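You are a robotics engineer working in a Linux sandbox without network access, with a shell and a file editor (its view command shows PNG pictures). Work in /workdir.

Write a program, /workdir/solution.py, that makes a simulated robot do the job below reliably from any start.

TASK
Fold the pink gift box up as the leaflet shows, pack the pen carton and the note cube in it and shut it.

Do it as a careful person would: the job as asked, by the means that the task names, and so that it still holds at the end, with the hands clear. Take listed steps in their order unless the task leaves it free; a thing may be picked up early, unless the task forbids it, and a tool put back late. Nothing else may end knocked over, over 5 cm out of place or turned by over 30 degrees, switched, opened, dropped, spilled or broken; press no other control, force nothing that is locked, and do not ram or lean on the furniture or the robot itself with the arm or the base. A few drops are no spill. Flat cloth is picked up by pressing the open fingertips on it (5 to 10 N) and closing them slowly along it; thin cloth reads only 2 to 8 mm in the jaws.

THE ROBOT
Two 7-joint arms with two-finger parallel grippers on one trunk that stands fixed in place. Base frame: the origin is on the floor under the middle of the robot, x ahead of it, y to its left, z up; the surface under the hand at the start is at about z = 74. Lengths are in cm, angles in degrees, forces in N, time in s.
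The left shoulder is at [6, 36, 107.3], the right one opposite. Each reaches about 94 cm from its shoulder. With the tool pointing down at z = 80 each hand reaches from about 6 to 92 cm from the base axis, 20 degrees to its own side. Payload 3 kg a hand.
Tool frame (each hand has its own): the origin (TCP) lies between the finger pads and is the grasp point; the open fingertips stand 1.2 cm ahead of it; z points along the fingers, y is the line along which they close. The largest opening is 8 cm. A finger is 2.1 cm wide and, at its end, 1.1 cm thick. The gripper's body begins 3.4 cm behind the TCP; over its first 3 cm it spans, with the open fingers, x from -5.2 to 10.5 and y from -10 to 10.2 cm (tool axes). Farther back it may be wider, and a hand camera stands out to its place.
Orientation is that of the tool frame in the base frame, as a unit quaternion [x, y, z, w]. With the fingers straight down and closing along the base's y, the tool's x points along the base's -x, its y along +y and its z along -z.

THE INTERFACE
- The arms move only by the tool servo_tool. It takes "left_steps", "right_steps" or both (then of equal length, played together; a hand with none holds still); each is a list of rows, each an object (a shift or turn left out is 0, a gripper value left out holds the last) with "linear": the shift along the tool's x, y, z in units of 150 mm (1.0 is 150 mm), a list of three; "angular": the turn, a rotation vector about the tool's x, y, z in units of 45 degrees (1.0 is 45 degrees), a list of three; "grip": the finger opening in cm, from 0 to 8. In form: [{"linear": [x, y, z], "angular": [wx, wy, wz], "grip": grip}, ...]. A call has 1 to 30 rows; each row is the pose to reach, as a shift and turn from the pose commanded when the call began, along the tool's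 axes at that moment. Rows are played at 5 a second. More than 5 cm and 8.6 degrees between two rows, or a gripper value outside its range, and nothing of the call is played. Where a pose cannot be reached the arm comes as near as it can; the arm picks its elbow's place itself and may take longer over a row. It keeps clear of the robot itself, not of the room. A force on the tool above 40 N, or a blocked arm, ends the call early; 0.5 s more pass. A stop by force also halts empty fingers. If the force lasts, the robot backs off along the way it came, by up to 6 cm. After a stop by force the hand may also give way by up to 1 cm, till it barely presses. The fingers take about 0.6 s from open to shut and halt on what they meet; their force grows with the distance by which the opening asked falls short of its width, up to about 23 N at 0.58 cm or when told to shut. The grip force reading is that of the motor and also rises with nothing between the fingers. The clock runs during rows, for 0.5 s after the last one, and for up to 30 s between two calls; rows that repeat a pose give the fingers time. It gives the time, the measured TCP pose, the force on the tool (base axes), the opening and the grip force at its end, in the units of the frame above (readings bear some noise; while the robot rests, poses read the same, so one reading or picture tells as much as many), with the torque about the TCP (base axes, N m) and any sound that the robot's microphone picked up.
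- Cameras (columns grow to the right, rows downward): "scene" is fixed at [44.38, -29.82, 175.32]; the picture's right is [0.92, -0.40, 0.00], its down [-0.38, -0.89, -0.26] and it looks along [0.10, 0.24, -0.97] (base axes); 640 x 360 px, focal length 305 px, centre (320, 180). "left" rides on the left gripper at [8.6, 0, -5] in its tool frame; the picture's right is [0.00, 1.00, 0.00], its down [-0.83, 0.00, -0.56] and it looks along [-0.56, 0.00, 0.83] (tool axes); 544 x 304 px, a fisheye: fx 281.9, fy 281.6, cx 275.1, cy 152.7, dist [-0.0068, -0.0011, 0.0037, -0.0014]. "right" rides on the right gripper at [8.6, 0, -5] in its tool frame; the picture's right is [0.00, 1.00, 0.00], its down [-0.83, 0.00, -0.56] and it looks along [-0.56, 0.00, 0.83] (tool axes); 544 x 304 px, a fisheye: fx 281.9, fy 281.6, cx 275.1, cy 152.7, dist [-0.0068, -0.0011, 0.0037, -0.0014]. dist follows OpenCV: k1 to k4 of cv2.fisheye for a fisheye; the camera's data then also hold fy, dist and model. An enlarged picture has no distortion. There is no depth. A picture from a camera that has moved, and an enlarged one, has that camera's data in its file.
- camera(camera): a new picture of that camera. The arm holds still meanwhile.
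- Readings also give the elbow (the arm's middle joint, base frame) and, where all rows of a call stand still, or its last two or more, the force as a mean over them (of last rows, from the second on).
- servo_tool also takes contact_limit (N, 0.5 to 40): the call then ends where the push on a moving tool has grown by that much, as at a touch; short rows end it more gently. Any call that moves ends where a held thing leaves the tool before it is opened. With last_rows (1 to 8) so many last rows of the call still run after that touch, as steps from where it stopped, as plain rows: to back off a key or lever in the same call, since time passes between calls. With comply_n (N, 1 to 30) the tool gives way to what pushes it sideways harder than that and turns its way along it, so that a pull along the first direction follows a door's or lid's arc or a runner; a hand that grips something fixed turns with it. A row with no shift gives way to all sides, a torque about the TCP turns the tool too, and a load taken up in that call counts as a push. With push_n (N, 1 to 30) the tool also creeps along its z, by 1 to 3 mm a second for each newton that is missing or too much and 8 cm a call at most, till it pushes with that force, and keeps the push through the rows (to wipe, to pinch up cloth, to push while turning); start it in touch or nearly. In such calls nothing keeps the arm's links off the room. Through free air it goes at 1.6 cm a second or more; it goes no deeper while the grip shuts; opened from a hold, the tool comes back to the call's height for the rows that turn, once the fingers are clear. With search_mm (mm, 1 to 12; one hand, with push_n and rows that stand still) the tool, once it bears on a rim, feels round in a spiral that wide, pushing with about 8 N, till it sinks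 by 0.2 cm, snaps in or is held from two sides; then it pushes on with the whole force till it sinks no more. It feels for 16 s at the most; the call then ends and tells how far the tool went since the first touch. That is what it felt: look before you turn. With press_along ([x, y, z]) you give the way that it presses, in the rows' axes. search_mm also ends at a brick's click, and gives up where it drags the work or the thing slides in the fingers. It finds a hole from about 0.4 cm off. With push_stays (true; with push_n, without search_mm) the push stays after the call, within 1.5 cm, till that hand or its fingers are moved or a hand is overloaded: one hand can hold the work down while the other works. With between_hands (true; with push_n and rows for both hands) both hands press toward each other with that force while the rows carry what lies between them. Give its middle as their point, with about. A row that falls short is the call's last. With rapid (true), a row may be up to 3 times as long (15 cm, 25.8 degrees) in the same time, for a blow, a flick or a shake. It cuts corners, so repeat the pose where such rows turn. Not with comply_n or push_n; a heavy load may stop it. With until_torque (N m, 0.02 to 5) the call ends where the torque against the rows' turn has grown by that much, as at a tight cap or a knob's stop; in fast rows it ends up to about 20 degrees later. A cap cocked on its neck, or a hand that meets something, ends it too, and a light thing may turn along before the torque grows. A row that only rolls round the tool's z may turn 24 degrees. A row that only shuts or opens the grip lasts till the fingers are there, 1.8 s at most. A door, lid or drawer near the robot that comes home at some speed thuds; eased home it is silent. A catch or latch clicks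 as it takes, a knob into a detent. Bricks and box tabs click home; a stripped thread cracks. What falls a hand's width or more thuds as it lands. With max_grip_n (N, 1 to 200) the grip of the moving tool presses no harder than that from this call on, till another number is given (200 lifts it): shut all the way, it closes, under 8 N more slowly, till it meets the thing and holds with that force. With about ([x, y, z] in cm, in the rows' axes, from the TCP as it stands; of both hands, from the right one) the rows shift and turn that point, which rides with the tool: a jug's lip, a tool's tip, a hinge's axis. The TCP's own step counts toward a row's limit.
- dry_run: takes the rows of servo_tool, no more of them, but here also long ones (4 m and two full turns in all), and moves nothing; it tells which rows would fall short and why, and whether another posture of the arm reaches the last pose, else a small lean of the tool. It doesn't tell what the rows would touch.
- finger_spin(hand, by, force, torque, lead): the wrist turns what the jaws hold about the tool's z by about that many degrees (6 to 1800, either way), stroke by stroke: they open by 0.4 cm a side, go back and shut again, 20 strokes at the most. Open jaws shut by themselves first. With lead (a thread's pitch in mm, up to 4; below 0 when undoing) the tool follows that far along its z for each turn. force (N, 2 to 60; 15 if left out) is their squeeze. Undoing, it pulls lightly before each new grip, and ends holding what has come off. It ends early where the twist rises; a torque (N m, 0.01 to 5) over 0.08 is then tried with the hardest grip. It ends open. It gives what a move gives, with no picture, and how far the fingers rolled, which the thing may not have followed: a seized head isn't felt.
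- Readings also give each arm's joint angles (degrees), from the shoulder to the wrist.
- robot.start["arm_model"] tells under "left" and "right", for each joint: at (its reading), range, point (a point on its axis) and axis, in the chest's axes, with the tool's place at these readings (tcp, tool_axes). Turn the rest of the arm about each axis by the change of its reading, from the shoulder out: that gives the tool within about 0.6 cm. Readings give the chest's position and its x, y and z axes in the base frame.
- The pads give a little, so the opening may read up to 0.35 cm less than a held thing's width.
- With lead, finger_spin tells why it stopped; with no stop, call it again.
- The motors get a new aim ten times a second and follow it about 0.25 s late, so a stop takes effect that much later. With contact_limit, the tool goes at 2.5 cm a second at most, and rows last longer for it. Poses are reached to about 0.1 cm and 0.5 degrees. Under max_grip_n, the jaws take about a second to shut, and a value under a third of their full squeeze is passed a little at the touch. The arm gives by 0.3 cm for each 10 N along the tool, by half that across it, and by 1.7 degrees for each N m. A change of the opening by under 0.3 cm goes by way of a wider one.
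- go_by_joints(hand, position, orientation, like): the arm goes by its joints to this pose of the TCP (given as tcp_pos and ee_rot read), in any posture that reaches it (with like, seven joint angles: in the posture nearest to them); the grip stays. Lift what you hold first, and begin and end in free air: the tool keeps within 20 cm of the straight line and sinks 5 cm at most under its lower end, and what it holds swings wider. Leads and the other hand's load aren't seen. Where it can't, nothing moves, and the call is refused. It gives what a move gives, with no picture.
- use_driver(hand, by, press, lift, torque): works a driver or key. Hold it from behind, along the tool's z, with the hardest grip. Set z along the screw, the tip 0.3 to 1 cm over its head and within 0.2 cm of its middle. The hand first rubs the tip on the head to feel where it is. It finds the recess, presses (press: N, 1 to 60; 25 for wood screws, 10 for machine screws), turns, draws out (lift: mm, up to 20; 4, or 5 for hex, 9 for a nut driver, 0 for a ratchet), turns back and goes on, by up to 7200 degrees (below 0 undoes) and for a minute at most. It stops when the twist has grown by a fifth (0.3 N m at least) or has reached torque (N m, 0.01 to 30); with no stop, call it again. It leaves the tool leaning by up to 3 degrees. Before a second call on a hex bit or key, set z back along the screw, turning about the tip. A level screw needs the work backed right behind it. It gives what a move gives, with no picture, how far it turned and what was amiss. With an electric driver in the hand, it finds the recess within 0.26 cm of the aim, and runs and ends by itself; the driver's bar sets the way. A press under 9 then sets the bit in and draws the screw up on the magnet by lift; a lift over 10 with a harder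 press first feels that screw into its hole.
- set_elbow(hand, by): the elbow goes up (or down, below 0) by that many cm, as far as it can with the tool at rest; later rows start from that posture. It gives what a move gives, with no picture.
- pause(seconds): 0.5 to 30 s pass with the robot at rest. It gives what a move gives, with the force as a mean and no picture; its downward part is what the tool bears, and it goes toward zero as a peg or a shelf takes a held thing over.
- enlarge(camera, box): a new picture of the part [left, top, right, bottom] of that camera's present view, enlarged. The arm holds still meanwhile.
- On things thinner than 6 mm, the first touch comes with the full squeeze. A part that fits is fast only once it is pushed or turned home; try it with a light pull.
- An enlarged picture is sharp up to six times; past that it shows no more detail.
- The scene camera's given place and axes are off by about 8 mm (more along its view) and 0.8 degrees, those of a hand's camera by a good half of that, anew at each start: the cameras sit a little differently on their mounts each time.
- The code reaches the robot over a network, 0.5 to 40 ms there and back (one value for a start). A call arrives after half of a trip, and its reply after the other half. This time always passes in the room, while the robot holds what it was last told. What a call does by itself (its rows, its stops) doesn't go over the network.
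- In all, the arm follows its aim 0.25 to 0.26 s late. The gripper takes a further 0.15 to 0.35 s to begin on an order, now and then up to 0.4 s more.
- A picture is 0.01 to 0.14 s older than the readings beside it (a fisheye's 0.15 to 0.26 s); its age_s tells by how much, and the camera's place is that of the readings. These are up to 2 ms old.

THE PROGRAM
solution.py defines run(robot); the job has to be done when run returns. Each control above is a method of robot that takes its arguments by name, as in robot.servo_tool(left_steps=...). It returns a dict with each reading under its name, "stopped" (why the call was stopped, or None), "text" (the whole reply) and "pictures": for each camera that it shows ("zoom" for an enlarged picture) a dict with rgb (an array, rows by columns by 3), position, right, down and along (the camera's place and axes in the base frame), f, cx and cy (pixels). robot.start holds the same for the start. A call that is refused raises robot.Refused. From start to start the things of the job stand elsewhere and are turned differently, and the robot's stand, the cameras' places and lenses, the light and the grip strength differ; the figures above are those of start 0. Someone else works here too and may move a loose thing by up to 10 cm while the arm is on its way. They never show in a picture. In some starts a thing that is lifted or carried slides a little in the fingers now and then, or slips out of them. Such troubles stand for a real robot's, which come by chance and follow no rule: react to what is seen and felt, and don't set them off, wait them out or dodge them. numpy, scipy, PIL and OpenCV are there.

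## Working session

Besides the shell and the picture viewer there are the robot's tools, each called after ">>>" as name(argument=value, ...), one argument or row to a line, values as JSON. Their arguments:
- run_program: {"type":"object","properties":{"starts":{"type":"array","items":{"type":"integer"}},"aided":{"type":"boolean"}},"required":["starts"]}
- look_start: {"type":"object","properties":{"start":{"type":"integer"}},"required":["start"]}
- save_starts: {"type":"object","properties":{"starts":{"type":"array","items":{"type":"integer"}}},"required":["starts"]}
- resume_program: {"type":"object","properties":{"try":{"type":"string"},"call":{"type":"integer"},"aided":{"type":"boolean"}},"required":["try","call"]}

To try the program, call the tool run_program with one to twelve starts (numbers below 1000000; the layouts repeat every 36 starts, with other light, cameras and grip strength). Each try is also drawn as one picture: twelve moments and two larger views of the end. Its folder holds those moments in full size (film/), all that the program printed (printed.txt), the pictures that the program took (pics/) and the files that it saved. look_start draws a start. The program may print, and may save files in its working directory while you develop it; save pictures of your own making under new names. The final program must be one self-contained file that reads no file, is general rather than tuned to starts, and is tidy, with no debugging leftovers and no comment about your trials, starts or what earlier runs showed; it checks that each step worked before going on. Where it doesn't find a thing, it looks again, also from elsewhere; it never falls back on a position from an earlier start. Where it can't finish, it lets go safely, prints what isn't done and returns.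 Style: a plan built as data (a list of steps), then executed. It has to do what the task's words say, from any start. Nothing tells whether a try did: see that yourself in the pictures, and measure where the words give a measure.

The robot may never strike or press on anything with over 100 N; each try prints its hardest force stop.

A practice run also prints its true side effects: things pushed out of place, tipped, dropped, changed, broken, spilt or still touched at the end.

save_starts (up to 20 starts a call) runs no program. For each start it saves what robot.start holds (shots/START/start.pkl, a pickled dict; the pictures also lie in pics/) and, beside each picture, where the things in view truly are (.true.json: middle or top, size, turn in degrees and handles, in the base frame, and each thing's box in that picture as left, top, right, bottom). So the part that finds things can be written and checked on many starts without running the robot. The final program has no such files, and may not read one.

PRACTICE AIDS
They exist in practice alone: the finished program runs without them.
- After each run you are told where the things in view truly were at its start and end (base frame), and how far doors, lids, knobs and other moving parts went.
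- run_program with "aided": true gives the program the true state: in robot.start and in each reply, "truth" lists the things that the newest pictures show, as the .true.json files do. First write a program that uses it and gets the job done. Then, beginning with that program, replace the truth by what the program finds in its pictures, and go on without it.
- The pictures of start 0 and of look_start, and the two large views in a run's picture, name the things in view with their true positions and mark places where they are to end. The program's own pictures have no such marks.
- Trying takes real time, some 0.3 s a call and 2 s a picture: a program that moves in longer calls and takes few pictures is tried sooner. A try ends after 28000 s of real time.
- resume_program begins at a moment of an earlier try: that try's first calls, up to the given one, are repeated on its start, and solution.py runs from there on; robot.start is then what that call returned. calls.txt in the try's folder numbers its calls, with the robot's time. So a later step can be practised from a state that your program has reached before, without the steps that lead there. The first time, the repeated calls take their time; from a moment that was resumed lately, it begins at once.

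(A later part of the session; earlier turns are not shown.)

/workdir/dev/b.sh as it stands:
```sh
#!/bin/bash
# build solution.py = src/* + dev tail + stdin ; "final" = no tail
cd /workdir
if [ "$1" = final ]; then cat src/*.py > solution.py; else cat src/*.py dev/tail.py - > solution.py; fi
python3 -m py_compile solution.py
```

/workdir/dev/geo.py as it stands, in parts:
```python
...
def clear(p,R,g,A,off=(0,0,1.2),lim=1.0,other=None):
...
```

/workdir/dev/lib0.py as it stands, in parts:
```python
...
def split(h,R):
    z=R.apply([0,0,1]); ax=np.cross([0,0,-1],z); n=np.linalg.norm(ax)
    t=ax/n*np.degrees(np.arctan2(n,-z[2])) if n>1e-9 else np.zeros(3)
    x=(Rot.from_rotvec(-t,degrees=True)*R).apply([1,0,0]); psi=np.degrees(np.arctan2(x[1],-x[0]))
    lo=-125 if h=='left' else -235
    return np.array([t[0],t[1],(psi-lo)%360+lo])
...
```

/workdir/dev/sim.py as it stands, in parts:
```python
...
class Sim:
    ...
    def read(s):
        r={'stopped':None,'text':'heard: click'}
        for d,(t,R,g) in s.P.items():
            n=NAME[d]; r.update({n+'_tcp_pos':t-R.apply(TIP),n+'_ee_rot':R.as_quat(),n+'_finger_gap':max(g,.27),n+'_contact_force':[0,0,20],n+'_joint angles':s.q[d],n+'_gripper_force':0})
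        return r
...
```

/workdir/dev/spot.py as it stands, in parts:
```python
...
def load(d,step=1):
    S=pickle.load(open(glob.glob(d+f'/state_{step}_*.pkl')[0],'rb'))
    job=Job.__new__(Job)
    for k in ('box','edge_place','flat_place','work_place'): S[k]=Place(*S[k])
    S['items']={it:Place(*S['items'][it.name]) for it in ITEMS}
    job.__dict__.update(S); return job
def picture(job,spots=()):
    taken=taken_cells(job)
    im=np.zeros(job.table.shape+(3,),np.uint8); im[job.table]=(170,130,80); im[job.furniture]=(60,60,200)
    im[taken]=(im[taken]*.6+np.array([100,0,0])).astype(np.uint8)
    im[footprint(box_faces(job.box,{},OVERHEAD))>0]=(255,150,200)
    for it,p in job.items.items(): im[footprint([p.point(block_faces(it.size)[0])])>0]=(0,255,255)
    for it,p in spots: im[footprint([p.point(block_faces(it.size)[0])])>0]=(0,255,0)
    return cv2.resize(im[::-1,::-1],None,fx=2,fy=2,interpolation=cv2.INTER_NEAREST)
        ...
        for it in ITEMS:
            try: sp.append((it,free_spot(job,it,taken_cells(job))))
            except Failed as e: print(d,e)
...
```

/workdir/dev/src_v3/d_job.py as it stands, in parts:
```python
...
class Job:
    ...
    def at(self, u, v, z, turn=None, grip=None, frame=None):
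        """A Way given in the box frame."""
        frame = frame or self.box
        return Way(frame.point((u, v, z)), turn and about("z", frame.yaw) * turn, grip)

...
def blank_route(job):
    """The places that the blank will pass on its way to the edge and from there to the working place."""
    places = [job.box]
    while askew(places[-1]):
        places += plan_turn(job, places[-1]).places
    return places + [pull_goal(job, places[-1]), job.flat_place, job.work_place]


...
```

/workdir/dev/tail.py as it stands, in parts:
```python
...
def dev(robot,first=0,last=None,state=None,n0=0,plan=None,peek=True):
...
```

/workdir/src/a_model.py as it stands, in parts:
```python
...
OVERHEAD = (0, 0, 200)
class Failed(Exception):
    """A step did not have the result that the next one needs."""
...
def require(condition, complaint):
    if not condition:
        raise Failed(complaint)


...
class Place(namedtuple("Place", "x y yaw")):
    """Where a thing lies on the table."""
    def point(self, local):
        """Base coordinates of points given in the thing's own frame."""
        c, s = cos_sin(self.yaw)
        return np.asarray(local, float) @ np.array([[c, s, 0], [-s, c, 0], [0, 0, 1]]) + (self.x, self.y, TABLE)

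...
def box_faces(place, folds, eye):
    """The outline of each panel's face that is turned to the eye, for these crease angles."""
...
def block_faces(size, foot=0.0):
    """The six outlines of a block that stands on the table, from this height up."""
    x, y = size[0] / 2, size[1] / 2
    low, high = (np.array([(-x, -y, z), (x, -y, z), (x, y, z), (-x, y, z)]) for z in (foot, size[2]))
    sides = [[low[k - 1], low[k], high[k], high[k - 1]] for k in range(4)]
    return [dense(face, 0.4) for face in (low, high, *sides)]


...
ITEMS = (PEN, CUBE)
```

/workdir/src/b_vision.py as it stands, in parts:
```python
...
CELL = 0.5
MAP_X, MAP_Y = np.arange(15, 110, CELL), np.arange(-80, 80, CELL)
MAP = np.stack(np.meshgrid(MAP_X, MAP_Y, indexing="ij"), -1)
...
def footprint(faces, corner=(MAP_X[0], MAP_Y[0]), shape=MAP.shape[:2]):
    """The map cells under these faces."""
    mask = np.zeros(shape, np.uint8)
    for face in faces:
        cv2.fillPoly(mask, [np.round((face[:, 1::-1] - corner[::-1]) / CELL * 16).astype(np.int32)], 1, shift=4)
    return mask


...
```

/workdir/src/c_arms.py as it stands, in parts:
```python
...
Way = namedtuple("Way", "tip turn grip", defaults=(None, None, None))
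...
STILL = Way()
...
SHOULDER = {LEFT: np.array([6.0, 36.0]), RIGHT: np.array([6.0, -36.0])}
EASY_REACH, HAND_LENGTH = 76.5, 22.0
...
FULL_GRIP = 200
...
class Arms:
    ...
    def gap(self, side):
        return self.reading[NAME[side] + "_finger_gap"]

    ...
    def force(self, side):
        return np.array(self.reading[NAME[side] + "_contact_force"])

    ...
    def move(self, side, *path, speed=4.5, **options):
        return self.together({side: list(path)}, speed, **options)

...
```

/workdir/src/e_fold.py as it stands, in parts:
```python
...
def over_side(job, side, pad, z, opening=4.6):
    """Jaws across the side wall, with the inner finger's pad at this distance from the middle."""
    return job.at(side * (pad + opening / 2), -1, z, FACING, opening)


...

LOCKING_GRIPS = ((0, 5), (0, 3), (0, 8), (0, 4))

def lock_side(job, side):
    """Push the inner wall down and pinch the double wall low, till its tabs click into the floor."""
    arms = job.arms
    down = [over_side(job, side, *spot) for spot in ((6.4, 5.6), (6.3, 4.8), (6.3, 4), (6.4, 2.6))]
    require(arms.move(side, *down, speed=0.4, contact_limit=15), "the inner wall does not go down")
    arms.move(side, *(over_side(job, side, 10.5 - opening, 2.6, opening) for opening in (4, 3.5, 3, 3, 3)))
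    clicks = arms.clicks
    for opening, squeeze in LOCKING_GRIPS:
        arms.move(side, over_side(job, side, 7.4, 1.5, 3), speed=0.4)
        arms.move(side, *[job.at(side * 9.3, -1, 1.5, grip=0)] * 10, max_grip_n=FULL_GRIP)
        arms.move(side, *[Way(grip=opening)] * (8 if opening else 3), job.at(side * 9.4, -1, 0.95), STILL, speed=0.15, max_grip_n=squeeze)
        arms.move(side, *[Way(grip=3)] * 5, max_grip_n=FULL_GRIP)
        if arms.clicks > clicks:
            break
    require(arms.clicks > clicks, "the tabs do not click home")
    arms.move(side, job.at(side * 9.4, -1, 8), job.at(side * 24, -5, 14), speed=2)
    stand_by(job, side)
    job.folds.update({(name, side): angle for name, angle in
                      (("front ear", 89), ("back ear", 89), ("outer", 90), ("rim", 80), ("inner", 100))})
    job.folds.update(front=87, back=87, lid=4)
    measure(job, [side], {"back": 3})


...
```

View /tmp/spot.png

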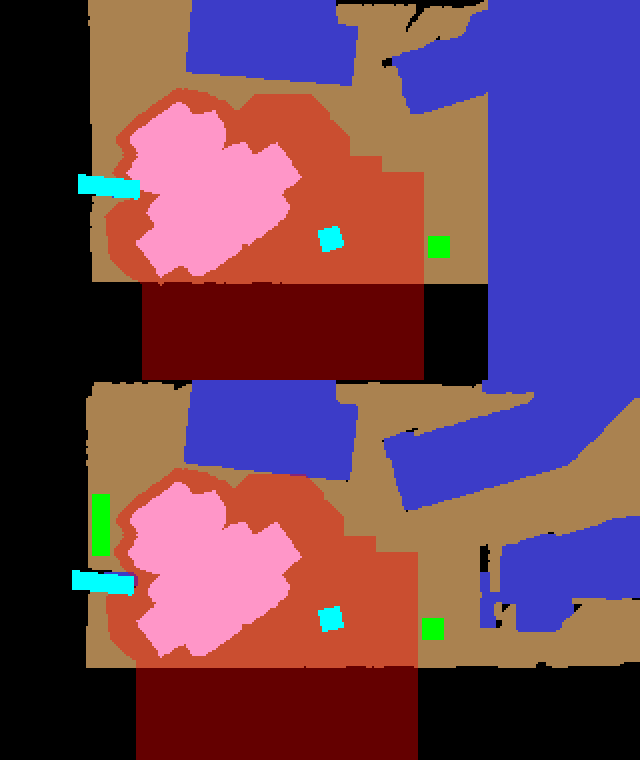

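```bash
cd /workdir; cat src/z_plan.py; grep -n "taken_cells\|free_spot\|set_aside" src/*.py
```

```text
# ---------------------------------------------------------------- the plan

PLAN = [
    ("look over the table", survey),
    ("set the pen carton aside", set_aside, PEN),
    ("set the note cube aside", set_aside, CUBE),
    ("slide the flat box to the table's edge", slide_to_edge),
    ("lift the front wall", break_front_crease),
    ("carry the box onto the table", carry_blank_in),
    ("bend the back crease", break_back_crease),
    ("stand the front wall up", set_front_wall),
    ("stand the back wall up", set_back_wall),
    ("hold the box with the right hand", hold_box, RIGHT, 7, 12, 2.4),
    ("fold the left ears in", fold_ears, LEFT),
    ("raise the left side", raise_side, LEFT, 73),
    ("fold the left inner wall over", fold_inner_wall, LEFT, 73),
    ("hold the back wall upright", steady_lid, RIGHT),
    ("lock the left side", lock_side, LEFT),
    ("let go of the back wall", leave_lid, RIGHT),
    ("look at the box", measure_afresh),
    ("hold the box with the left hand", hold_box, LEFT, 7, 12, 2.4),
    ("fold the right ears in", fold_ears, RIGHT),
    ("press the right ears home", press_ears_home, RIGHT),
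    ("raise the right side", raise_side, RIGHT, 85),
    ("fold the right inner wall over", fold_inner_wall, RIGHT, 85),
    ("lock the right side", lock_side, RIGHT),
    ("fold the right wing", fold_wing, RIGHT),
    ("let go of the box", release_box),
    ("hold the box with the right hand", hold_box, RIGHT, 1.6, 7, 3.2),
    ("fold the left wing", fold_wing, LEFT),
    ("fold the tuck flap", fold_flap),
    ("let go of the box", release_box),
    ("pack the pen carton", pack, PEN),
    ("pack the note cube", pack, CUBE),
    ("shut the lid", shut_lid),
]


def let_go_safely(job):
    """Set down what is carried, open the jaws and draw both hands back."""
    arms = job.arms
    for side in SIDES:
        with suppress(Failed, job.robot.Refused):
            if arms.holds(side) and arms.gap(side) > 3:
                arms.move(side, arms.shifted(side, (0, 0, TABLE - arms.aim[side].tip[2])), speed=1, contact_limit=5)
            arms.grip(side, arms.gap(side) + 2)
        with suppress(Failed, job.robot.Refused):
            back = arms.aim[side].turn.apply([0, 0, -7])
            arms.move(side, arms.shifted(side, back), arms.shifted(side, back + (0, 0, 12)), speed=2)


def run(robot):
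    job = Job(robot)
    for number, (title, step, *details) in enumerate(PLAN):
        try:
            step(job, *details)
            require(job.anchor is None or job.anchor.holds(), "the front wall has slipped from the fingers")
        except (Failed, robot.Refused, ValueError, IndexError) as trouble:
            let_go_safely(job)
            print(f"Could not {title}: {trouble}.")
            print("Not done:", "; ".join(entry[0] for entry in PLAN[number:]))
            return
    print("The box is folded, packed and shut.")
src/d_job.py:182:def free_spot(job, item, taken):
src/d_job.py:204:def taken_cells(job):
src/d_job.py:213:def set_aside(job, item):
src/d_job.py:217:        spot = free_spot(job, item, taken_cells(job))
src/z_plan.py:7:    ("set the pen carton aside", set_aside, PEN),
src/z_plan.py:8:    ("set the note cube aside", set_aside, CUBE),
```

```bash
cd /workdir; cat src/f_close.py
```

```text
# ---------------------------------------------------------------- wings and tuck flap

WING_SWEEP = ((12.3, 4.6, 11.5), (11.8, 3.4, 11.5), (11, 2.4, 11.8), (9.9, 1.8, 12.4),
              (8.6, 1.8, 13), (7.4, 2, 13), (6.3, 2.3, 13))


def fold_wing(job, side):
    """Sweep the lid's wing round with one finger and pinch it flat, so that it springs back to just past square."""
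    arms, turn = job.arms, from_side(side, 35)

    def behind(u, v, z):
        return job.at(side * (u + 0.6), v + 3.85, z, turn, 5.5)

    arms.move(side, job.at(side * 25, 4, 16, from_side(side, 60), 5.5), job.at(side * 22, 10, 13, turn))
    arms.stage(side, behind(18, 8.4, 11.5))
    arms.move(side, behind(12.3, 8.4, 11.5), speed=3)
    arms.move(side, *(behind(*spot) for spot in WING_SWEEP), STILL, speed=0.6)
    arms.move(side, *(job.at(side * 6.9, 6.3, 13, grip=opening) for opening in (5, 4, 3, 2, 0, 0, 0, 0, 0, 0)))
    layers = arms.gap(side)
    arms.move(side, *[job.at(side * 6.9, 5, 13, grip=5)] * 3, job.at(side * 16, 5, 16), speed=2)
    arms.move(side, job.at(side * 25, 0, 20, from_side(side, 60)))
    require(0.36 < layers < 0.8, "the wing has not come round")
    job.folds["wing", side] = 95


def on_lid(ajar, along):
    """v and z of a point on the lid, this far from its crease, when the lid is this many degrees from shut."""
    c, s = cos_sin(ajar)
    return np.array([np.interp(ajar, (92, 110), (5.9, 6.45)) - along * c, 5.63 + along * s])


def lid_ajar(job):
    """How many degrees the lid is from shut."""
    return 180 - job.folds["back"] - job.folds["lid"]


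def on_flap(job, ajar, tilt, out=1.1, grip=None):
    """Jaws on the tuck flap, which leans to the front by tilt."""
    c, s = cos_sin(tilt)
    return job.at(-4.5, *(on_lid(ajar, LID) + out * np.array([-s, c])), along_wall(LEFT, 90 - tilt, 7), grip)


def fold_flap(job):
    """Keep the tuck flap upright and lay the lid back under it. The lid stays leaning back, clear for packing."""
    arms = job.arms
    arms.move(LEFT, job.at(-25, 2, 28, upright(-1, 0), 5))
    arms.swing(LEFT, job.at(-22, 5, 28, upright(-1, 0)), ELBOW_OUT)
    arms.stage(LEFT, job.at(-8, 6.5, 28), on_flap(job, 93, 0, out=6.5))
    arms.move(LEFT, on_flap(job, 93, 0), speed=2)
    require(0.12 < arms.grip(LEFT, 0) < 0.5, "the tuck flap is not in the fingers")
    laying_back = [on_flap(job, ajar, np.interp(ajar, (116, 170), (0, 17))) for ajar in sweep(93, 170, 6)]
    arms.move(LEFT, *laying_back, *[STILL] * 5)
    arms.move(LEFT, *(on_flap(job, ajar, 16) for ajar in sweep(162, 128, 7)))
    arms.grip(LEFT, 4)
    arms.move(LEFT, on_flap(job, 128, 16, out=8), job.at(-24, 6, 24, upright(-1, 0), 8), speed=3)
    confirm(job, LEFT, {"back": 84, "lid": -31, "flap": 50}, {"lid": 8, "flap": 10}, {"lid": -22, "flap": 35},
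            "tuck flap and lid are not bent as they should be")


# ---------------------------------------------------------------- packing

Berth = namedtuple("Berth", "v turn roll lean release opening")
Berth.__doc__ = "Where an item goes, how the hand is held, and the height and opening at which it lets go."
BERTHS = {PEN: Berth(-2.25, upright(-1, 0), 90, 0, 3.9, 4.7), CUBE: Berth(3.05, FACING, 0, 12, 2.0, 6.5)}
OFF_MIDDLE, CARRYING = 1.0, 8.0


def pen_in_fingers(job, lean):
    """The middle of the carried pen carton, from the hand's own picture; None if it has slid far or hangs askew."""
    view, (tip, turn, _) = job.look(PEN.hand), job.arms.pose(PEN.hand)
    faces = [face * (1, 1, -1) + (0, 0, PEN.size[2] - GRASP_DEPTH) for face in block_faces(PEN.size)]

    def faces_of(values, eye=None):
        return [tip + (turn * about("y", lean + values[3])).apply(face + values[:3]) for face in faces]

    def overlap(values):
        covered = view.cover(faces_of(values)) > 0
        return (covered & view.colours["blue"]).sum() - (covered & (view.colours["wood"] | view.colours["pink"])).sum()

    guesses = [np.array([slid - OFF_MIDDLE, 0, 0, tilt])
               for slid, tilt in product(sweep(-5, 2, 0.25), (0, -6, 6, 12))]
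    values, share = fit_outline([view], faces_of, max(guesses, key=overlap), (0.5, 0.2, 0.3, 5), PEN.colour)
    end_in_view = view.colours["blue"][:4, 200:350].mean() < 0.15
    well_held = end_in_view and share > 0.3 and abs(values[0] + OFF_MIDDLE) < 2 and abs(values[3]) < 15
    return np.vstack(faces_of(values)).mean(0) if well_held else None


def let_pen_down(job, u, v, lean):
    """The carton has to lie in the very middle, to leave room for the lid's wings at both its ends."""
    arms, side, release = job.arms, PEN.hand, BERTHS[PEN].release
    for height in (CARRYING, release):
        arms.move(side, job.at(u, v, height), STILL, speed=0.8, contact_limit=6)
        middle = pen_in_fingers(job, lean) if holding(job, PEN) else None
        if middle is None:
            return False
        u -= job.box.local(middle)[0]
        arms.move(side, job.at(u, v, arms.aim[side].tip[2] - TABLE), STILL, speed=0.5, contact_limit=6)
    return arms.height(side) < release + 0.9


def let_cube_down(job, u, v):
    """A cube that comes to stand on the pen carton's edge is tried again a little further back."""
    arms, side, release = job.arms, CUBE.hand, BERTHS[CUBE].release
    for further in (0, 0.3, 0.6):
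        if arms.height(side) > release + 0.6 and holding(job, CUBE):
            arms.move(side, job.at(u, v + further, min(arms.height(side) + 0.4, CARRYING)), STILL, speed=0.8)
            arms.move(side, job.at(u, v + further, release), STILL, speed=0.8, contact_limit=6)
        if arms.height(side) > release + 2.3:
            return False
    return holding(job, CUBE)


def lower_into_box(job, item, lean):
    """Carry the held item in from the front and let it down over its berth. Tells whether it got there."""
    arms, side, berth = job.arms, item.hand, BERTHS[item]
    u, v, _ = (0, berth.v, 0) + OFF_MIDDLE * berth.turn.apply([1, 0, 0])
    turn = berth.turn * about("y", -lean)
    if not arms.move(side, job.at(side * 25, -8, 4.5, turn), job.at(side * 21, -8, CARRYING), speed=3.5):
        return False
    measure(job, [-side])
    arms.stage(side, job.at(0, -8, CARRYING), job.at(u, v, CARRYING), speed=3.5)
    return let_pen_down(job, u, v, lean) if item is PEN else let_cube_down(job, u, v)


def put_back(job, item, source):
    """Carry a badly held item back to where it was picked up, and lay it down to be grasped anew."""
    arms, side = job.arms, item.hand
    u, v, _ = job.box.local(arms.aim[side].tip)
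    way_out = job.at(u, v, CARRYING + 1), job.at(u, -8, CARRYING + 1), job.at(side * 25, -8, CARRYING + 1)
    if arms.move(side, *way_out, source, speed=3):
        arms.move(side, Way(np.append(source.tip[:2], TABLE + item.size[2] - GRASP_DEPTH)), speed=1, contact_limit=6)
    arms.grip(side, 8)
    arms.move(side, arms.shifted(side, (0, 0, 10)))


def packed(job, item, view):
    """Does this picture from above show the item lying on its berth?"""
    place, share = fit_item(item, Place(*job.box.point((0, BERTHS[item].v, 0))[:2], job.box.yaw), [view], CARD)
    u, v, _ = job.box.local((place.x, place.y, 0))
    top = view.cover([place.point(block_faces(item.size)[1])]) > 0
    inside = abs(u) < 9 - item.size[0] / 2 and abs(v) < 6.6 - item.size[1] / 2
    return inside and view.colours[item.colour][top].mean() > 0.2 and (item is CUBE or share > 0.55)


def pack(job, item):
    """Put the item on its berth in the box, and fetch it again if it slides in the fingers or is lost on the way."""
    arms, side, berth = job.arms, item.hand, BERTHS[item]
    for _ in range(8):
        lean = pick_up(job, item, berth.roll, berth.lean, OFF_MIDDLE)
        source = arms.aim[side]
        arrived = lower_into_box(job, item, lean)
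        if not arrived and holding(job, item):
            put_back(job, item, source)
            continue
        arms.grip(side, berth.opening)
        arms.move(side, arms.shifted(side, (0, 0, 5)), speed=1.5)
        u, v, _ = job.box.local(arms.aim[side].tip)
        if not arrived:
            arms.move(side, job.at(u, min(v, -2), 24))
        arms.stage(side, job.at(0, -2.5 * (item is PEN), 14, berth.turn, 8))
        view = job.look(side)
        arms.move(side, job.at(0, -9, 16), job.at(side * 27, -9, 22))
        measure_afresh(job)
        if packed(job, item, view):
            return
        job.items[item] = find_item(job, item, job.look_with_both() + [job.look("scene")])
        u, v, _ = job.box.local((*job.items[item][:2], 0))
        require(abs(u) > 12 or abs(v) > 8, f"the {item.name} has come to lie badly in the box")
    raise Failed(f"the {item.name} keeps slipping from the fingers")


# ---------------------------------------------------------------- shutting the lid

def behind_lid(job, ajar, gap=0.0):
    """Shut fingertips that push the lid from behind: on its far edge at first, then nearer its crease."""
    (c, s), (lean_c, lean_s) = cos_sin(ajar), cos_sin(15)
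    face = on_lid(ajar, np.interp(ajar, (47, 55, 72, 80), (6, 7, 11, LID))) + (CARD / 2 + gap) * np.array([s, c])
    tip = face + 1.05 * np.array([lean_c, -lean_s])
    tip -= np.interp(ajar, (67, 80), (0, 0.9)) * np.array([lean_s, lean_c])
    way = job.at(0, *tip, upright(0, 1) * about("y", -15), 0)
    return way._replace(turn=reaching(LEFT, job.box.point((0, tip[0] + 3.5, 0))) * way.turn)


def at_front(job, v, z):
    """Fingertips that point at the box from the front, one on either side of the front wall's notch."""
    return job.at(0, v, z, from_front(35), 4)


def bring_lid_down(job):
    """With the right hand as a stop on the front wall, push the lid till it is two thirds shut."""
    arms, ajar = job.arms, max(lid_ajar(job) + 3, 55)
    start = behind_lid(job, ajar, gap=1.5)
    arms.together({LEFT: [job.at(-24, 8, 27, upright(-1, 1), 0), job.at(-12, 17, 27, upright(0, 1)),
                          start._replace(tip=np.append(start.tip[:2], TABLE + 25))],
                   RIGHT: [job.at(22, -14, 18, upright(1, 0), 4), job.at(10, -16, 14, upright(0.3, 1)),
                           at_front(job, -14, 7)]})
    arms.settle({LEFT: [start], RIGHT: [at_front(job, -8, 6.2)]}, speed=3)
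    arms.move(RIGHT, at_front(job, -6.2, 5.7))
    arms.move(LEFT, *(behind_lid(job, angle) for angle in sweep(ajar, 35, 4)), STILL)


def bend_flap_under(job, lower):
    """Bend the flap under from the front, this much lower than usual. Tells whether the box stayed about where it was.

    The fingertips keep sliding up the flap, which presses the lid against the other hand and so holds the box.
    """
    def depth_seen():
        place, _, _ = fit_box(job.box, job.folds, {"lid": 3}, [job.look(LEFT)])
        return job.box.local((place.x, place.y, 0))[1]

    job.arms.move(RIGHT, at_front(job, -7.5, 6.1), at_front(job, -12, 6.5), at_front(job, -12, 13), STILL, speed=2)
    job.folds.update(back=90, lid=54, flap=50)
    measure(job, [RIGHT], {"lid": 3, "flap": 5})
    before = depth_seen()
    bending = ((-8.6, 12.6), (-7.6, 11.2), (-6.6, 10.05), (-5.85, 9.3), (-5.3, 8.95 - lower), (-4.42, 8.95 - lower))
    job.arms.move(RIGHT, *(at_front(job, *spot) for spot in bending), STILL, speed=0.4, contact_limit=18)
    slid = np.clip(depth_seen() - before, 0, 3)
    job.box = Place(*job.box.point((0, slid, 0))[:2], job.box.yaw)
    return slid < 0.7


def tuck_flap_in(job, lower):
    """Lower the bent flap behind the front wall with both hands, and let it go once its edge is well inside."""
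    arms, stages = job.arms, (10, 17, 22.5, 28.5, 35)
    for ajar in sweep(35, 19, 1.2), sweep(19, 10, 1.2):
        depths = np.interp(ajar, stages, (-6.3, -5.35, -5.02, -4.75, -4.42))
        heights = np.interp(ajar, stages, (6.85, 6.85, 7.3 - lower / 3, 8.05 - lower / 1.5, 8.95 - lower))
        arms.together({LEFT: [behind_lid(job, angle) for angle in ajar],
                       RIGHT: [at_front(job, *spot) for spot in zip(depths, heights)]}, contact_limit=16)
    arms.move(RIGHT, at_front(job, -9, 7), speed=1)


def press_lid_home(job):
    """Press the lid down till it bears on the box, and push the front wall upright."""
    arms = job.arms
    shut = WALL + CARD / 2 + corner_drop(arms.aim[LEFT].turn)
    arms.move(RIGHT, at_front(job, -9, 4), speed=1, contact_limit=8)
    for _ in range(3):
        arms.move(LEFT, job.at(0, -0.3, shut - 0.5), speed=0.25, contact_limit=16)
        if arms.force(LEFT)[2] > (4 if arms.height(LEFT) < shut + 0.3 else 12):
            break
    arms.move(RIGHT, at_front(job, -6.6, 4), STILL, STILL, speed=0.4, contact_limit=5)


def back_off_lid(job):
    arms = job.arms
    arms.together({LEFT: [arms.shifted(LEFT, (0, 0, 1)), job.at(0, 7, 22)],
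                   RIGHT: [at_front(job, -9, 4.5), at_front(job, -15, 11)]}, speed=2)
    arms.move(RIGHT, job.at(12, -16, 16, upright(0.5, 1)), job.at(24, -12, 20, upright(1, 0)))


def measure_lid(job):
    """Give the lid time to spring back, and see from behind how far it then stands open."""
    job.arms.stage(LEFT, job.at(0, 7, 22, upright(0, 1), 8))
    job.arms.wait(3)
    job.folds.update(back=90, lid=88, flap=90)
    measure(job, [LEFT], {"lid": 8}, [{"lid": 72, "flap": 98}, {"lid": 50, "flap": 55}, {"lid": 25, "flap": 55}])
    job.arms.move(LEFT, job.at(-16, 4, 27, upright(-1, 1)))


def shut_lid(job):
    """Tuck the flap in and press the lid home; if it springs open, try again with the fingertips lower."""
    for lower in (0, 0.3, 0.3, 0.5):
        tucked = lid_ajar(job) < 24
        bring_lid_down(job)
        if not tucked and bend_flap_under(job, lower):
            tuck_flap_in(job, lower)
            tucked = True
        if tucked:
            press_lid_home(job)
        back_off_lid(job)
        measure_lid(job)
        stand_by(job, LEFT, RIGHT)
        if lid_ajar(job) < 4.5:
            return
    raise Failed("the lid does not stay shut")
```

```bash
cd /workdir; cat src/c_arms.py
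```

```text
# ---------------------------------------------------------------- moving

Way = namedtuple("Way", "tip turn grip", defaults=(None, None, None))
Way.__doc__ = "A place for the fingertips, an orientation and an opening; what is left out stays."
STILL = Way()
TIP = np.array([0, 0, 1.2])
DOWN = Rotation.from_quat([0, 1, 0, 0])
SHOULDER = {LEFT: np.array([6.0, 36.0]), RIGHT: np.array([6.0, -36.0])}
EASY_REACH, HAND_LENGTH = 76.5, 22.0
EASY_POSTURE = [10, 10, 0, 125, 0, 40, 10]
ELBOW_ASIDE = [-85, 30, 85, 150, -55, 30, 50]
ELBOW_OUT = [-45, 35, 75, 148, -50, 35, -25]
WRIST_OVER = [-13, 5, 50, 142, -100, 15, 37]
UPPER_ARM, FOREARM, WRIST = 2, 4, 5
FULL_GRIP = 200


def hand_axes(fingers, camera):
    """The orientation with the fingers along one direction and the camera on the side of the other."""
    z = np.array(fingers, float) / np.linalg.norm(fingers)
    y = np.cross(z, camera) / np.linalg.norm(np.cross(z, camera))
    return Rotation.from_matrix(np.stack([np.cross(y, z), y, z], 1))


def upright(u, v):
    return hand_axes((0, 0, -1), (u, v, 0))


def from_side(side, pitch):
    c, s = cos_sin(pitch)
    return hand_axes((-side * c, 0, -s), (0, 0, 1))


def from_front(pitch):
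    c, s = cos_sin(pitch)
    return hand_axes((0, c, -s), (0, 1, 0))


def along_wall(side, angle, lean=0.0):
    """Jaws astride a front wall that stands at this angle, with the camera out to one side."""
    c, s = cos_sin(angle)
    return hand_axes((0, c, -s), (side, 0, 0)) * about("y", -lean)


FACING = upright(0, -1)


def tilt_and_roll(side, turn):
    """An orientation as a tilt from straight down and a roll that lies within the wrist's range."""
    fingers = turn.apply([0, 0, 1])
    axis = np.cross([0, 0, -1], fingers)
    tilt = axis / (np.linalg.norm(axis) + 1e-12) * np.degrees(np.arctan2(np.linalg.norm(axis), -fingers[2]))
    camera = (Rotation.from_rotvec(-tilt, degrees=True) * turn).apply([1, 0, 0])
    return np.array([*tilt[:2], wrapped(np.degrees(np.arctan2(-side * camera[1], -camera[0])) - 55) + 55])


def orientation(side, values):
    return Rotation.from_rotvec([*values[:2], 0], degrees=True) * about("z", side * values[2]) * DOWN


def reaching(side, point):
    """The tilt that keeps the wrist within easy reach while the fingertips are at this point."""
    out = np.asarray(point)[:2] - SHOULDER[side]
    angle = np.arcsin(np.clip((np.linalg.norm(out) - EASY_REACH) / HAND_LENGTH, 0, 0.6))
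    return Rotation.from_rotvec(np.array([out[1], -out[0], 0]) / np.linalg.norm(out) * angle)


def corner_drop(turn, opening=0.0):
    """How far the fingertips' lowest corner lies below their middle."""
    return abs(turn.as_matrix()[2]) @ (1.05, opening / 2 + 1.1, 0)


class Arms:
    """Turns paths of Ways into rows, and keeps track of what each hand was last told."""

    def __init__(self, robot):
        self.robot, self.reading, self.clicks = robot, robot.start, 0
        self.aim = {side: self.pose(side) for side in SIDES}

    def pose(self, side):
        turn = Rotation.from_quat(self.reading[NAME[side] + "_ee_rot"])
        return Way(np.array(self.reading[NAME[side] + "_tcp_pos"]) + turn.apply(TIP), turn)

    def height(self, side):
        return self.pose(side).tip[2] - TABLE

    def gap(self, side):
        return self.reading[NAME[side] + "_finger_gap"]

    def holds(self, side):
        return self.gap(side) > 0.12 and self.reading[NAME[side] + "_gripper_force"] > 5

    def force(self, side):
        return np.array(self.reading[NAME[side] + "_contact_force"])

    def shifted(self, side, shift, grip=None):
        return Way(self.aim[side].tip + shift, None, grip)

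    def rows(self, side, path, speed):
        tip, turn, _ = self.aim[side]
        rows = []
        for way in path:
            next_tip, next_turn = (tip if way.tip is None else way.tip), (turn if way.turn is None else way.turn)
            start, end = tilt_and_roll(side, turn), tilt_and_roll(side, next_turn)
            swing = np.linalg.norm(end[:2] - start[:2]) * 0.4 + np.linalg.norm(end - start)
            count = max(1, int(np.ceil(max(np.linalg.norm(next_tip - tip) / speed, swing / 8.4) - 1e-6)))
            rows += [Way(tip + (next_tip - tip) * part, orientation(side, start + (end - start) * part), way.grip)
                     for part in np.arange(1, count + 1) / count]
            tip, turn = next_tip, next_turn
        return rows

    def steps(self, side, rows):
        tip, turn, _ = self.aim[side]
        steps = []
        for row in rows:
            shift = row.tip - row.turn.apply(TIP) - tip + turn.apply(TIP)
            steps.append({"linear": (turn.inv().apply(shift) / 15).tolist(),
                          "angular": ((turn.inv() * row.turn).as_rotvec(degrees=True) / 45).tolist()})
            if row.grip is not None:
                steps[-1]["grip"] = float(np.clip(row.grip, 0, 8))
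        return steps

    def together(self, paths, speed=4.5, dodges=3, **options):
        """Play a path for each hand, at most speed cm a row. Tells whether the paths were played to their end.

        Where the wrists would meet, an empty hand leans outward about its fingertips and goes on.
        """
        rows = {side: self.rows(side, path, speed) for side, path in paths.items()}
        count = max(map(len, rows.values()))
        rows = {side: own + own[-1:] * (count - len(own)) for side, own in rows.items()}
        for first in range(0, count, 30):
            chunk = {side: own[first:first + 30] for side, own in rows.items()}
            self.reading = self.robot.servo_tool(
                **{NAME[side] + "_steps": self.steps(side, own) for side, own in chunk.items()}, **options)
            text, stop = self.reading["text"], self.reading["stopped"] or ""
            self.clicks += "heard: click" in text
            short = "short by" in text or "as far as the arm can" in text
            self.aim.update({side: self.pose(side) if stop or short else own[-1] for side, own in chunk.items()})
            crowded = re.search(r"(left|right) hand out of reach.*row (\d+): the arm would meet the other", text)
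            side = crowded and (LEFT if crowded[1] == "left" else RIGHT)
            if crowded and dodges and not self.holds(side):
                rest = {hand: own[first + int(crowded[2]) - 1:] for hand, own in rows.items()}
                rest[side] = [row._replace(turn=about("x", 6 * side) * row.turn) for row in rest[side]]
                return self.together(rest, speed, dodges - 1, **options)
            if short:
                raise OutOfReach("a pose is out of the arm's reach")
            jolt = re.search(r"stopped in row (\d+).*passed its limit", text)
            if jolt:
                self.aim = {side: self.pose(side) for side in SIDES}
                rest = {side: own[first + max(0, int(jolt[1]) - 2):] for side, own in rows.items()}
                return "contact_limit" not in options and self.go_on_gently(rest, options)
            if stop and "as much as was asked" not in stop and "left the tool" not in stop:
                raise Blocked("the arm was blocked")
            if stop:
                return False
        return True

    def go_on_gently(self, paths, options):
        """After a jolt, try the rest of the way slowly; only a hand that is held up again counts as blocked."""
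        self.together(paths, 1.0, contact_limit=16, **options)
        if any(np.linalg.norm(self.aim[side].tip - path[-1].tip) > 0.6 for side, path in paths.items()):
            raise Blocked("the hand was blocked")
        return True

    def move(self, side, *path, speed=4.5, **options):
        return self.together({side: list(path)}, speed, **options)

    def settle(self, paths, speed=4.5):
        """Play paths that end in free air, and go on from where the hands then truly are."""
        self.together({side: [*path, STILL, STILL] for side, path in paths.items()}, speed)
        for side in paths:
            self.aim[side] = Way(self.pose(side).tip, self.aim[side].turn)

    def stage(self, side, *path, speed=4.5):
        self.settle({side: path}, speed)

    def grip(self, side, opening):
        """Open or shut the jaws and give the opening that they reach."""
        if not self.move(side, *[Way(grip=opening)] * 3):
            self.move(side, *[Way(grip=opening)] * 3)
        return self.gap(side)

    def wait(self, seconds):
        self.reading = self.robot.pause(seconds=seconds)

    def joint(self, side, number):
        return self.reading[NAME[side] + "_joint angles"][number]

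    def swing(self, side, way, posture):
        """Go through free air to a pose, in the posture nearest to these joint angles if that can be had."""
        try:
            self.reading = self.robot.go_by_joints(hand=NAME[side], position=(way.tip - way.turn.apply(TIP)).tolist(),
                                                   orientation=way.turn.as_quat().tolist(), like=posture)
            self.aim[side] = self.pose(side)
        except self.robot.Refused:
            self.stage(side, way)

    def adopt(self, side, posture):
        """Take up a posture, given for a hand without roll, and leave the hand where it is."""
        roll = tilt_and_roll(side, self.aim[side].turn)[2]
        self.swing(side, self.aim[side], [*posture[:-1], float(posture[-1] - roll)])

    def ease(self, side):
        """Give the arm its usual posture again if elbow or wrist have wandered."""
        if max(abs(self.joint(side, UPPER_ARM)), abs(self.joint(side, FOREARM))) > 24:
            self.adopt(side, EASY_POSTURE)

    def keep_wrist_bent(self, side):
        """Put the elbow aside if the wrist is about to straighten, for there it may flip over."""
        if self.joint(side, WRIST) < 27:
            self.adopt(side, ELBOW_ASIDE)
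```

```bash
cd /workdir; python3 - <<'P'
s=open('src/d_job.py').read()
a=s.index('def free_spot'); b=s.index('def set_aside')
s=s[:a]+'''def taken_cells(job, margin):
    """The cells that the low-reaching hands will pass over, and those within so many cells of the blank's route."""
    route = blank_route(job)
    faces = [face for place in route[:-4:3] + route[-4:] for face in box_faces(place, {}, OVERHEAD)]
    aside, behind = abs(MAP[..., 1] - job.work_place.y), MAP[..., 0] - job.work_place.x
    lanes = (aside < 35.5) & (behind < 12) | (aside < 25) & (behind < 16)
    return ndimage.binary_dilation(footprint(faces) > 0, iterations=margin) | lanes


def free_spot(job, item):
    """Where the item can wait, as far off the blank's route as the table allows: where it lies, or else nearby."""
    now, work = job.items[item], job.work_place
    room = ndimage.distance_transform_edt(~job.furniture) * CELL
    handy = (room > 7.5) & (item.hand * (work.y - MAP[..., 1]) > 22)
    reach = np.linalg.norm(MAP - SHOULDER[item.hand], axis=-1)
    handy &= (reach > 42) & (reach < EASY_REACH)
    outline = block_faces(item.size)[0]
    cell = np.searchsorted(MAP_X, now.x), np.searchsorted(MAP_Y, now.y)
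    for margin, table in product((7, 5, 3, 1), (ndimage.binary_erosion(job.table, iterations=2), job.table)):
        taken = taken_cells(job, margin)
        if handy[cell] and room[cell] > 11 and not (taken & (footprint([now.point(outline)]) > 0)).any():
            return now
        barred = ndimage.binary_dilation(taken, iterations=2) | ~table
        spots = []
        for yaw in (0, 90):
            shape = footprint([Place(0, 0, yaw).point(outline)], (-8, -8), (33, 33))
            free = handy & (cv2.dilate(barred.astype(np.uint8), shape) == 0)
            spots += [(np.hypot(x - now.x, y - now.y) + 0.15 * x + 8 * max(0, 12 - own), Place(x, y, yaw))
                      for (x, y), own in zip(MAP[free], room[free])]
        if spots:
            return min(spots)[1]
    raise Failed(f"there is no room for the {item.name}")


'''+s[b:]
s=s.replace("free_spot(job, item, taken_cells(job))","free_spot(job, item)")
open('src/d_job.py','w').write(s)
P
sed -i 's/free_spot(job,it,taken_cells(job))/free_spot(job,it)/; s/taken=taken_cells(job)/taken=taken_cells(job,7)/' dev/spot.py
cat > /tmp/sp.py <<'P'
import sys; sys.argv=['x']; __name__='m'
exec(open('/workdir/dev/spot.py').read())
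seen={}
for d in sorted(glob.glob('/workdir/runs/*'))[::-1]:
    n=int(d.split('start')[1])%36
    if n in seen or not glob.glob(d+'/state_1_*.pkl'): continue
    try: job=load(d)
    except Exception as e: continue
    seen[n]=d
_t=taken_cells; used=[]
def taken_cells(job,m): used.append(m); return _t(job,m)
for n,d in sorted(seen.items()):
    out=[]
    for shave in (0,3,6):
        job=load(d)
        if shave: job.table=ndimage.binary_erosion(job.table,np.ones((1,2*shave+1)))
        for it in ITEMS:
            used.clear()
            try: p=free_spot(job,it); out.append(f'{it.name[0]}{len(used)}')
            except Failed as e: out.append(it.name[0]+'FAIL')
    print(n,d[-12:],out,flush=True)
P
time python3 /tmp/sp.py; python3 dev/spot.py runs/101_start90
```

```text
0 /100_start72 ['p1', 'n1', 'p1', 'n1', 'p1', 'n1']
1 /100_start73 ['p1', 'n1', 'p1', 'n1', 'p1', 'n1']
2 /100_start74 ['p1', 'n1', 'p1', 'n1', 'p1', 'n1']
3 /100_start75 ['p1', 'n1', 'p1', 'n1', 'p1', 'n1']
4 /099_start76 ['p1', 'n1', 'p1', 'n1', 'p1', 'n1']
5 /099_start77 ['p1', 'n1', 'p1', 'n1', 'p1', 'n1']
6 /101_start78 ['p1', 'n1', 'p1', 'n1', 'p1', 'n1']
7 /099_start79 ['p1', 'n1', 'p1', 'n1', 'p1', 'n1']
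8 /100_start80 ['p1', 'n1', 'p1', 'n1', 'p1', 'n1']
9 /099_start81 ['p1', 'n1', 'p1', 'n1', 'p1', 'n1']
10 /099_start82 ['p1', 'n1', 'p1', 'n1', 'p1', 'n1']
11 /099_start83 ['p1', 'n1', 'p1', 'n1', 'p1', 'n1']
12 /099_start84 ['p1', 'n1', 'p1', 'n1', 'p1', 'n1']
13 /100_start85 ['p1', 'n1', 'p1', 'n1', 'p1', 'n1']
14 /101_start86 ['p1', 'n1', 'p1', 'n1', 'p1', 'n1']
15 /100_start87 ['p1', 'n1', 'p1', 'n1', 'p1', 'n1']
16 /101_start88 ['p1', 'n1', 'p1', 'n1', 'p1', 'n1']
17 /101_start89 ['p1', 'n1', 'p1', 'n1', 'p1', 'n1']
18 /101_start90 ['p2', 'n1', 'p4', 'n1', 'p8', 'n1']
19 /101_start91 ['p1', 'n1', 'p1', 'n1', 'p1', 'n1']
20 /101_start92 ['p1', 'n1', 'p1', 'n1', 'p1', 'n1']
21 /096_start57 ['p1', 'n1', 'p1', 'n1', 'p1', 'n1']
22 /085_start58 ['p1', 'n1', 'p1', 'n1', 'p1', 'n1']
23 /101_start23 ['p1', 'n1', 'p1', 'n1', 'p1', 'n1']
24 /092_start60 ['p1', 'n1', 'p1', 'n1', 'p1', 'n1']
25 /092_start61 ['p1', 'n1', 'p1', 'n1', 'p1', 'n1']
26 /082_start62 ['p1', 'n1', 'p1', 'n1', 'p1', 'n1']
27 /096_start63 ['p1', 'n1', 'p1', 'n1', 'p1', 'n1']
28 /082_start64 ['p1', 'n1', 'p1', 'n1', 'p1', 'n1']
29 /092_start65 ['p1', 'n1', 'p1', 'n1', 'p1', 'n1']
30 /080_start30 ['p1', 'n1', 'p1', 'n1', 'p1', 'n1']
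31 /096_start31 ['p1', 'n1', 'p1', 'n1', 'p1', 'n1']
32 /093_start68 ['p1', 'n1', 'p1', 'n1', 'p1', 'n1']
33 /092_start69 ['p1', 'n1', 'p2', 'n1', 'p7', 'n1']
34 /093_start70 ['p1', 'n1', 'p1', 'n1', 'p1', 'n1']
35 /093_start71 ['p1', 'n1', 'p1', 'n1', 'p1', 'n1']
runs/101_start90 39.75 Place(x=55.0, y=np.float64(9.0), yaw=-90.0) [array([75. , 54.5,  0. ]), array([ 48., -30.,   0.])]
real	0m15.847s
user	0m14.986s
sys	0m0.181s
```

```bash
cd /workdir; python3 - <<'P'
s=open('src/e_fold.py').read()
a=s.index('LOCKING_GRIPS = '); b=s.index('    require(arms.clicks > clicks')
s=s[:a]+'''PRESSING = (0.95, 0.75, 0.55)


def pinch_side(job, side, squeeze):
    """Pinch the double wall low, ease the grip and bear on the wall's top with the palm, harder till a click is heard."""
    arms, clicks = job.arms, job.arms.clicks
    arms.move(side, over_side(job, side, 7.4, 1.5, 3), speed=0.4)
    arms.move(side, *[job.at(side * 9.3, -1, 1.5, grip=0)] * 10, max_grip_n=FULL_GRIP)
    for height in PRESSING:
        arms.move(side, *[Way(grip=0)] * 3, job.at(side * 9.4, -1, height), STILL, speed=0.15, max_grip_n=squeeze)
        if arms.clicks > clicks or arms.gap(side) > 1.3 or arms.force(side)[2] > 20:
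            break
    arms.move(side, *[Way(grip=3)] * 5, max_grip_n=FULL_GRIP)
    return arms.clicks > clicks


def lock_side(job, side):
    """Push the inner wall down and pinch it to the outer wall, till its tabs click into the floor."""
    arms = job.arms
    down = [over_side(job, side, *spot) for spot in ((6.4, 5.6), (6.3, 4.8), (6.3, 4), (6.4, 2.6))]
    require(arms.move(side, *down, speed=0.4, contact_limit=15), "the inner wall does not go down")
    arms.move(side, *(over_side(job, side, 10.5 - opening, 2.6, opening) for opening in (4, 3.5, 3, 3, 3)))
'''+s[b:].replace('require(arms.clicks > clicks, ','require(any(pinch_side(job, side, squeeze) for squeeze in (5, 3, 8, 4, 6)), ',1)
open('src/e_fold.py','w').write(s)
P
cat > dev/exp4.py <<'P'
PRESSING=(1.2,0.95,0.75,0.55)
def run(robot): dev(robot,peek=False,last=16)
P
dev/b.sh < dev/exp4.py; grep -n "def pinch_side" -A28 src/e_fold.py
```

```text
413:def pinch_side(job, side, squeeze):
414-    """Pinch the double wall low, ease the grip and bear on the wall's top with the palm, harder till a click is heard."""
415-    arms, clicks = job.arms, job.arms.clicks
416-    arms.move(side, over_side(job, side, 7.4, 1.5, 3), speed=0.4)
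417-    arms.move(side, *[job.at(side * 9.3, -1, 1.5, grip=0)] * 10, max_grip_n=FULL_GRIP)
418-    for height in PRESSING:
419-        arms.move(side, *[Way(grip=0)] * 3, job.at(side * 9.4, -1, height), STILL, speed=0.15, max_grip_n=squeeze)
420-        if arms.clicks > clicks or arms.gap(side) > 1.3 or arms.force(side)[2] > 20:
421-            break
422-    arms.move(side, *[Way(grip=3)] * 5, max_grip_n=FULL_GRIP)
423-    return arms.clicks > clicks
424-
425-
426-def lock_side(job, side):
427-    """Push the inner wall down and pinch it to the outer wall, till its tabs click into the floor."""
428-    arms = job.arms
429-    down = [over_side(job, side, *spot) for spot in ((6.4, 5.6), (6.3, 4.8), (6.3, 4), (6.4, 2.6))]
430-    require(arms.move(side, *down, speed=0.4, contact_limit=15), "the inner wall does not go down")
431-    arms.move(side, *(over_side(job, side, 10.5 - opening, 2.6, opening) for opening in (4, 3.5, 3, 3, 3)))
432-    require(any(pinch_side(job, side, squeeze) for squeeze in (5, 3, 8, 4, 6)), "the tabs do not click home")
433-    arms.move(side, job.at(side * 9.4, -1, 8), job.at(side * 24, -5, 14), speed=2)
434-    stand_by(job, side)
435-    job.folds.update({(name, side): angle for name, angle in
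436-                      (("front ear", 89), ("back ear", 89), ("outer", 90), ("rim", 80), ("inner", 100))})
437-    job.folds.update(front=87, back=87, lid=4)
438-    measure(job, [side], {"back": 3})
439-
440-
441-def leave_lid(job, side):
```

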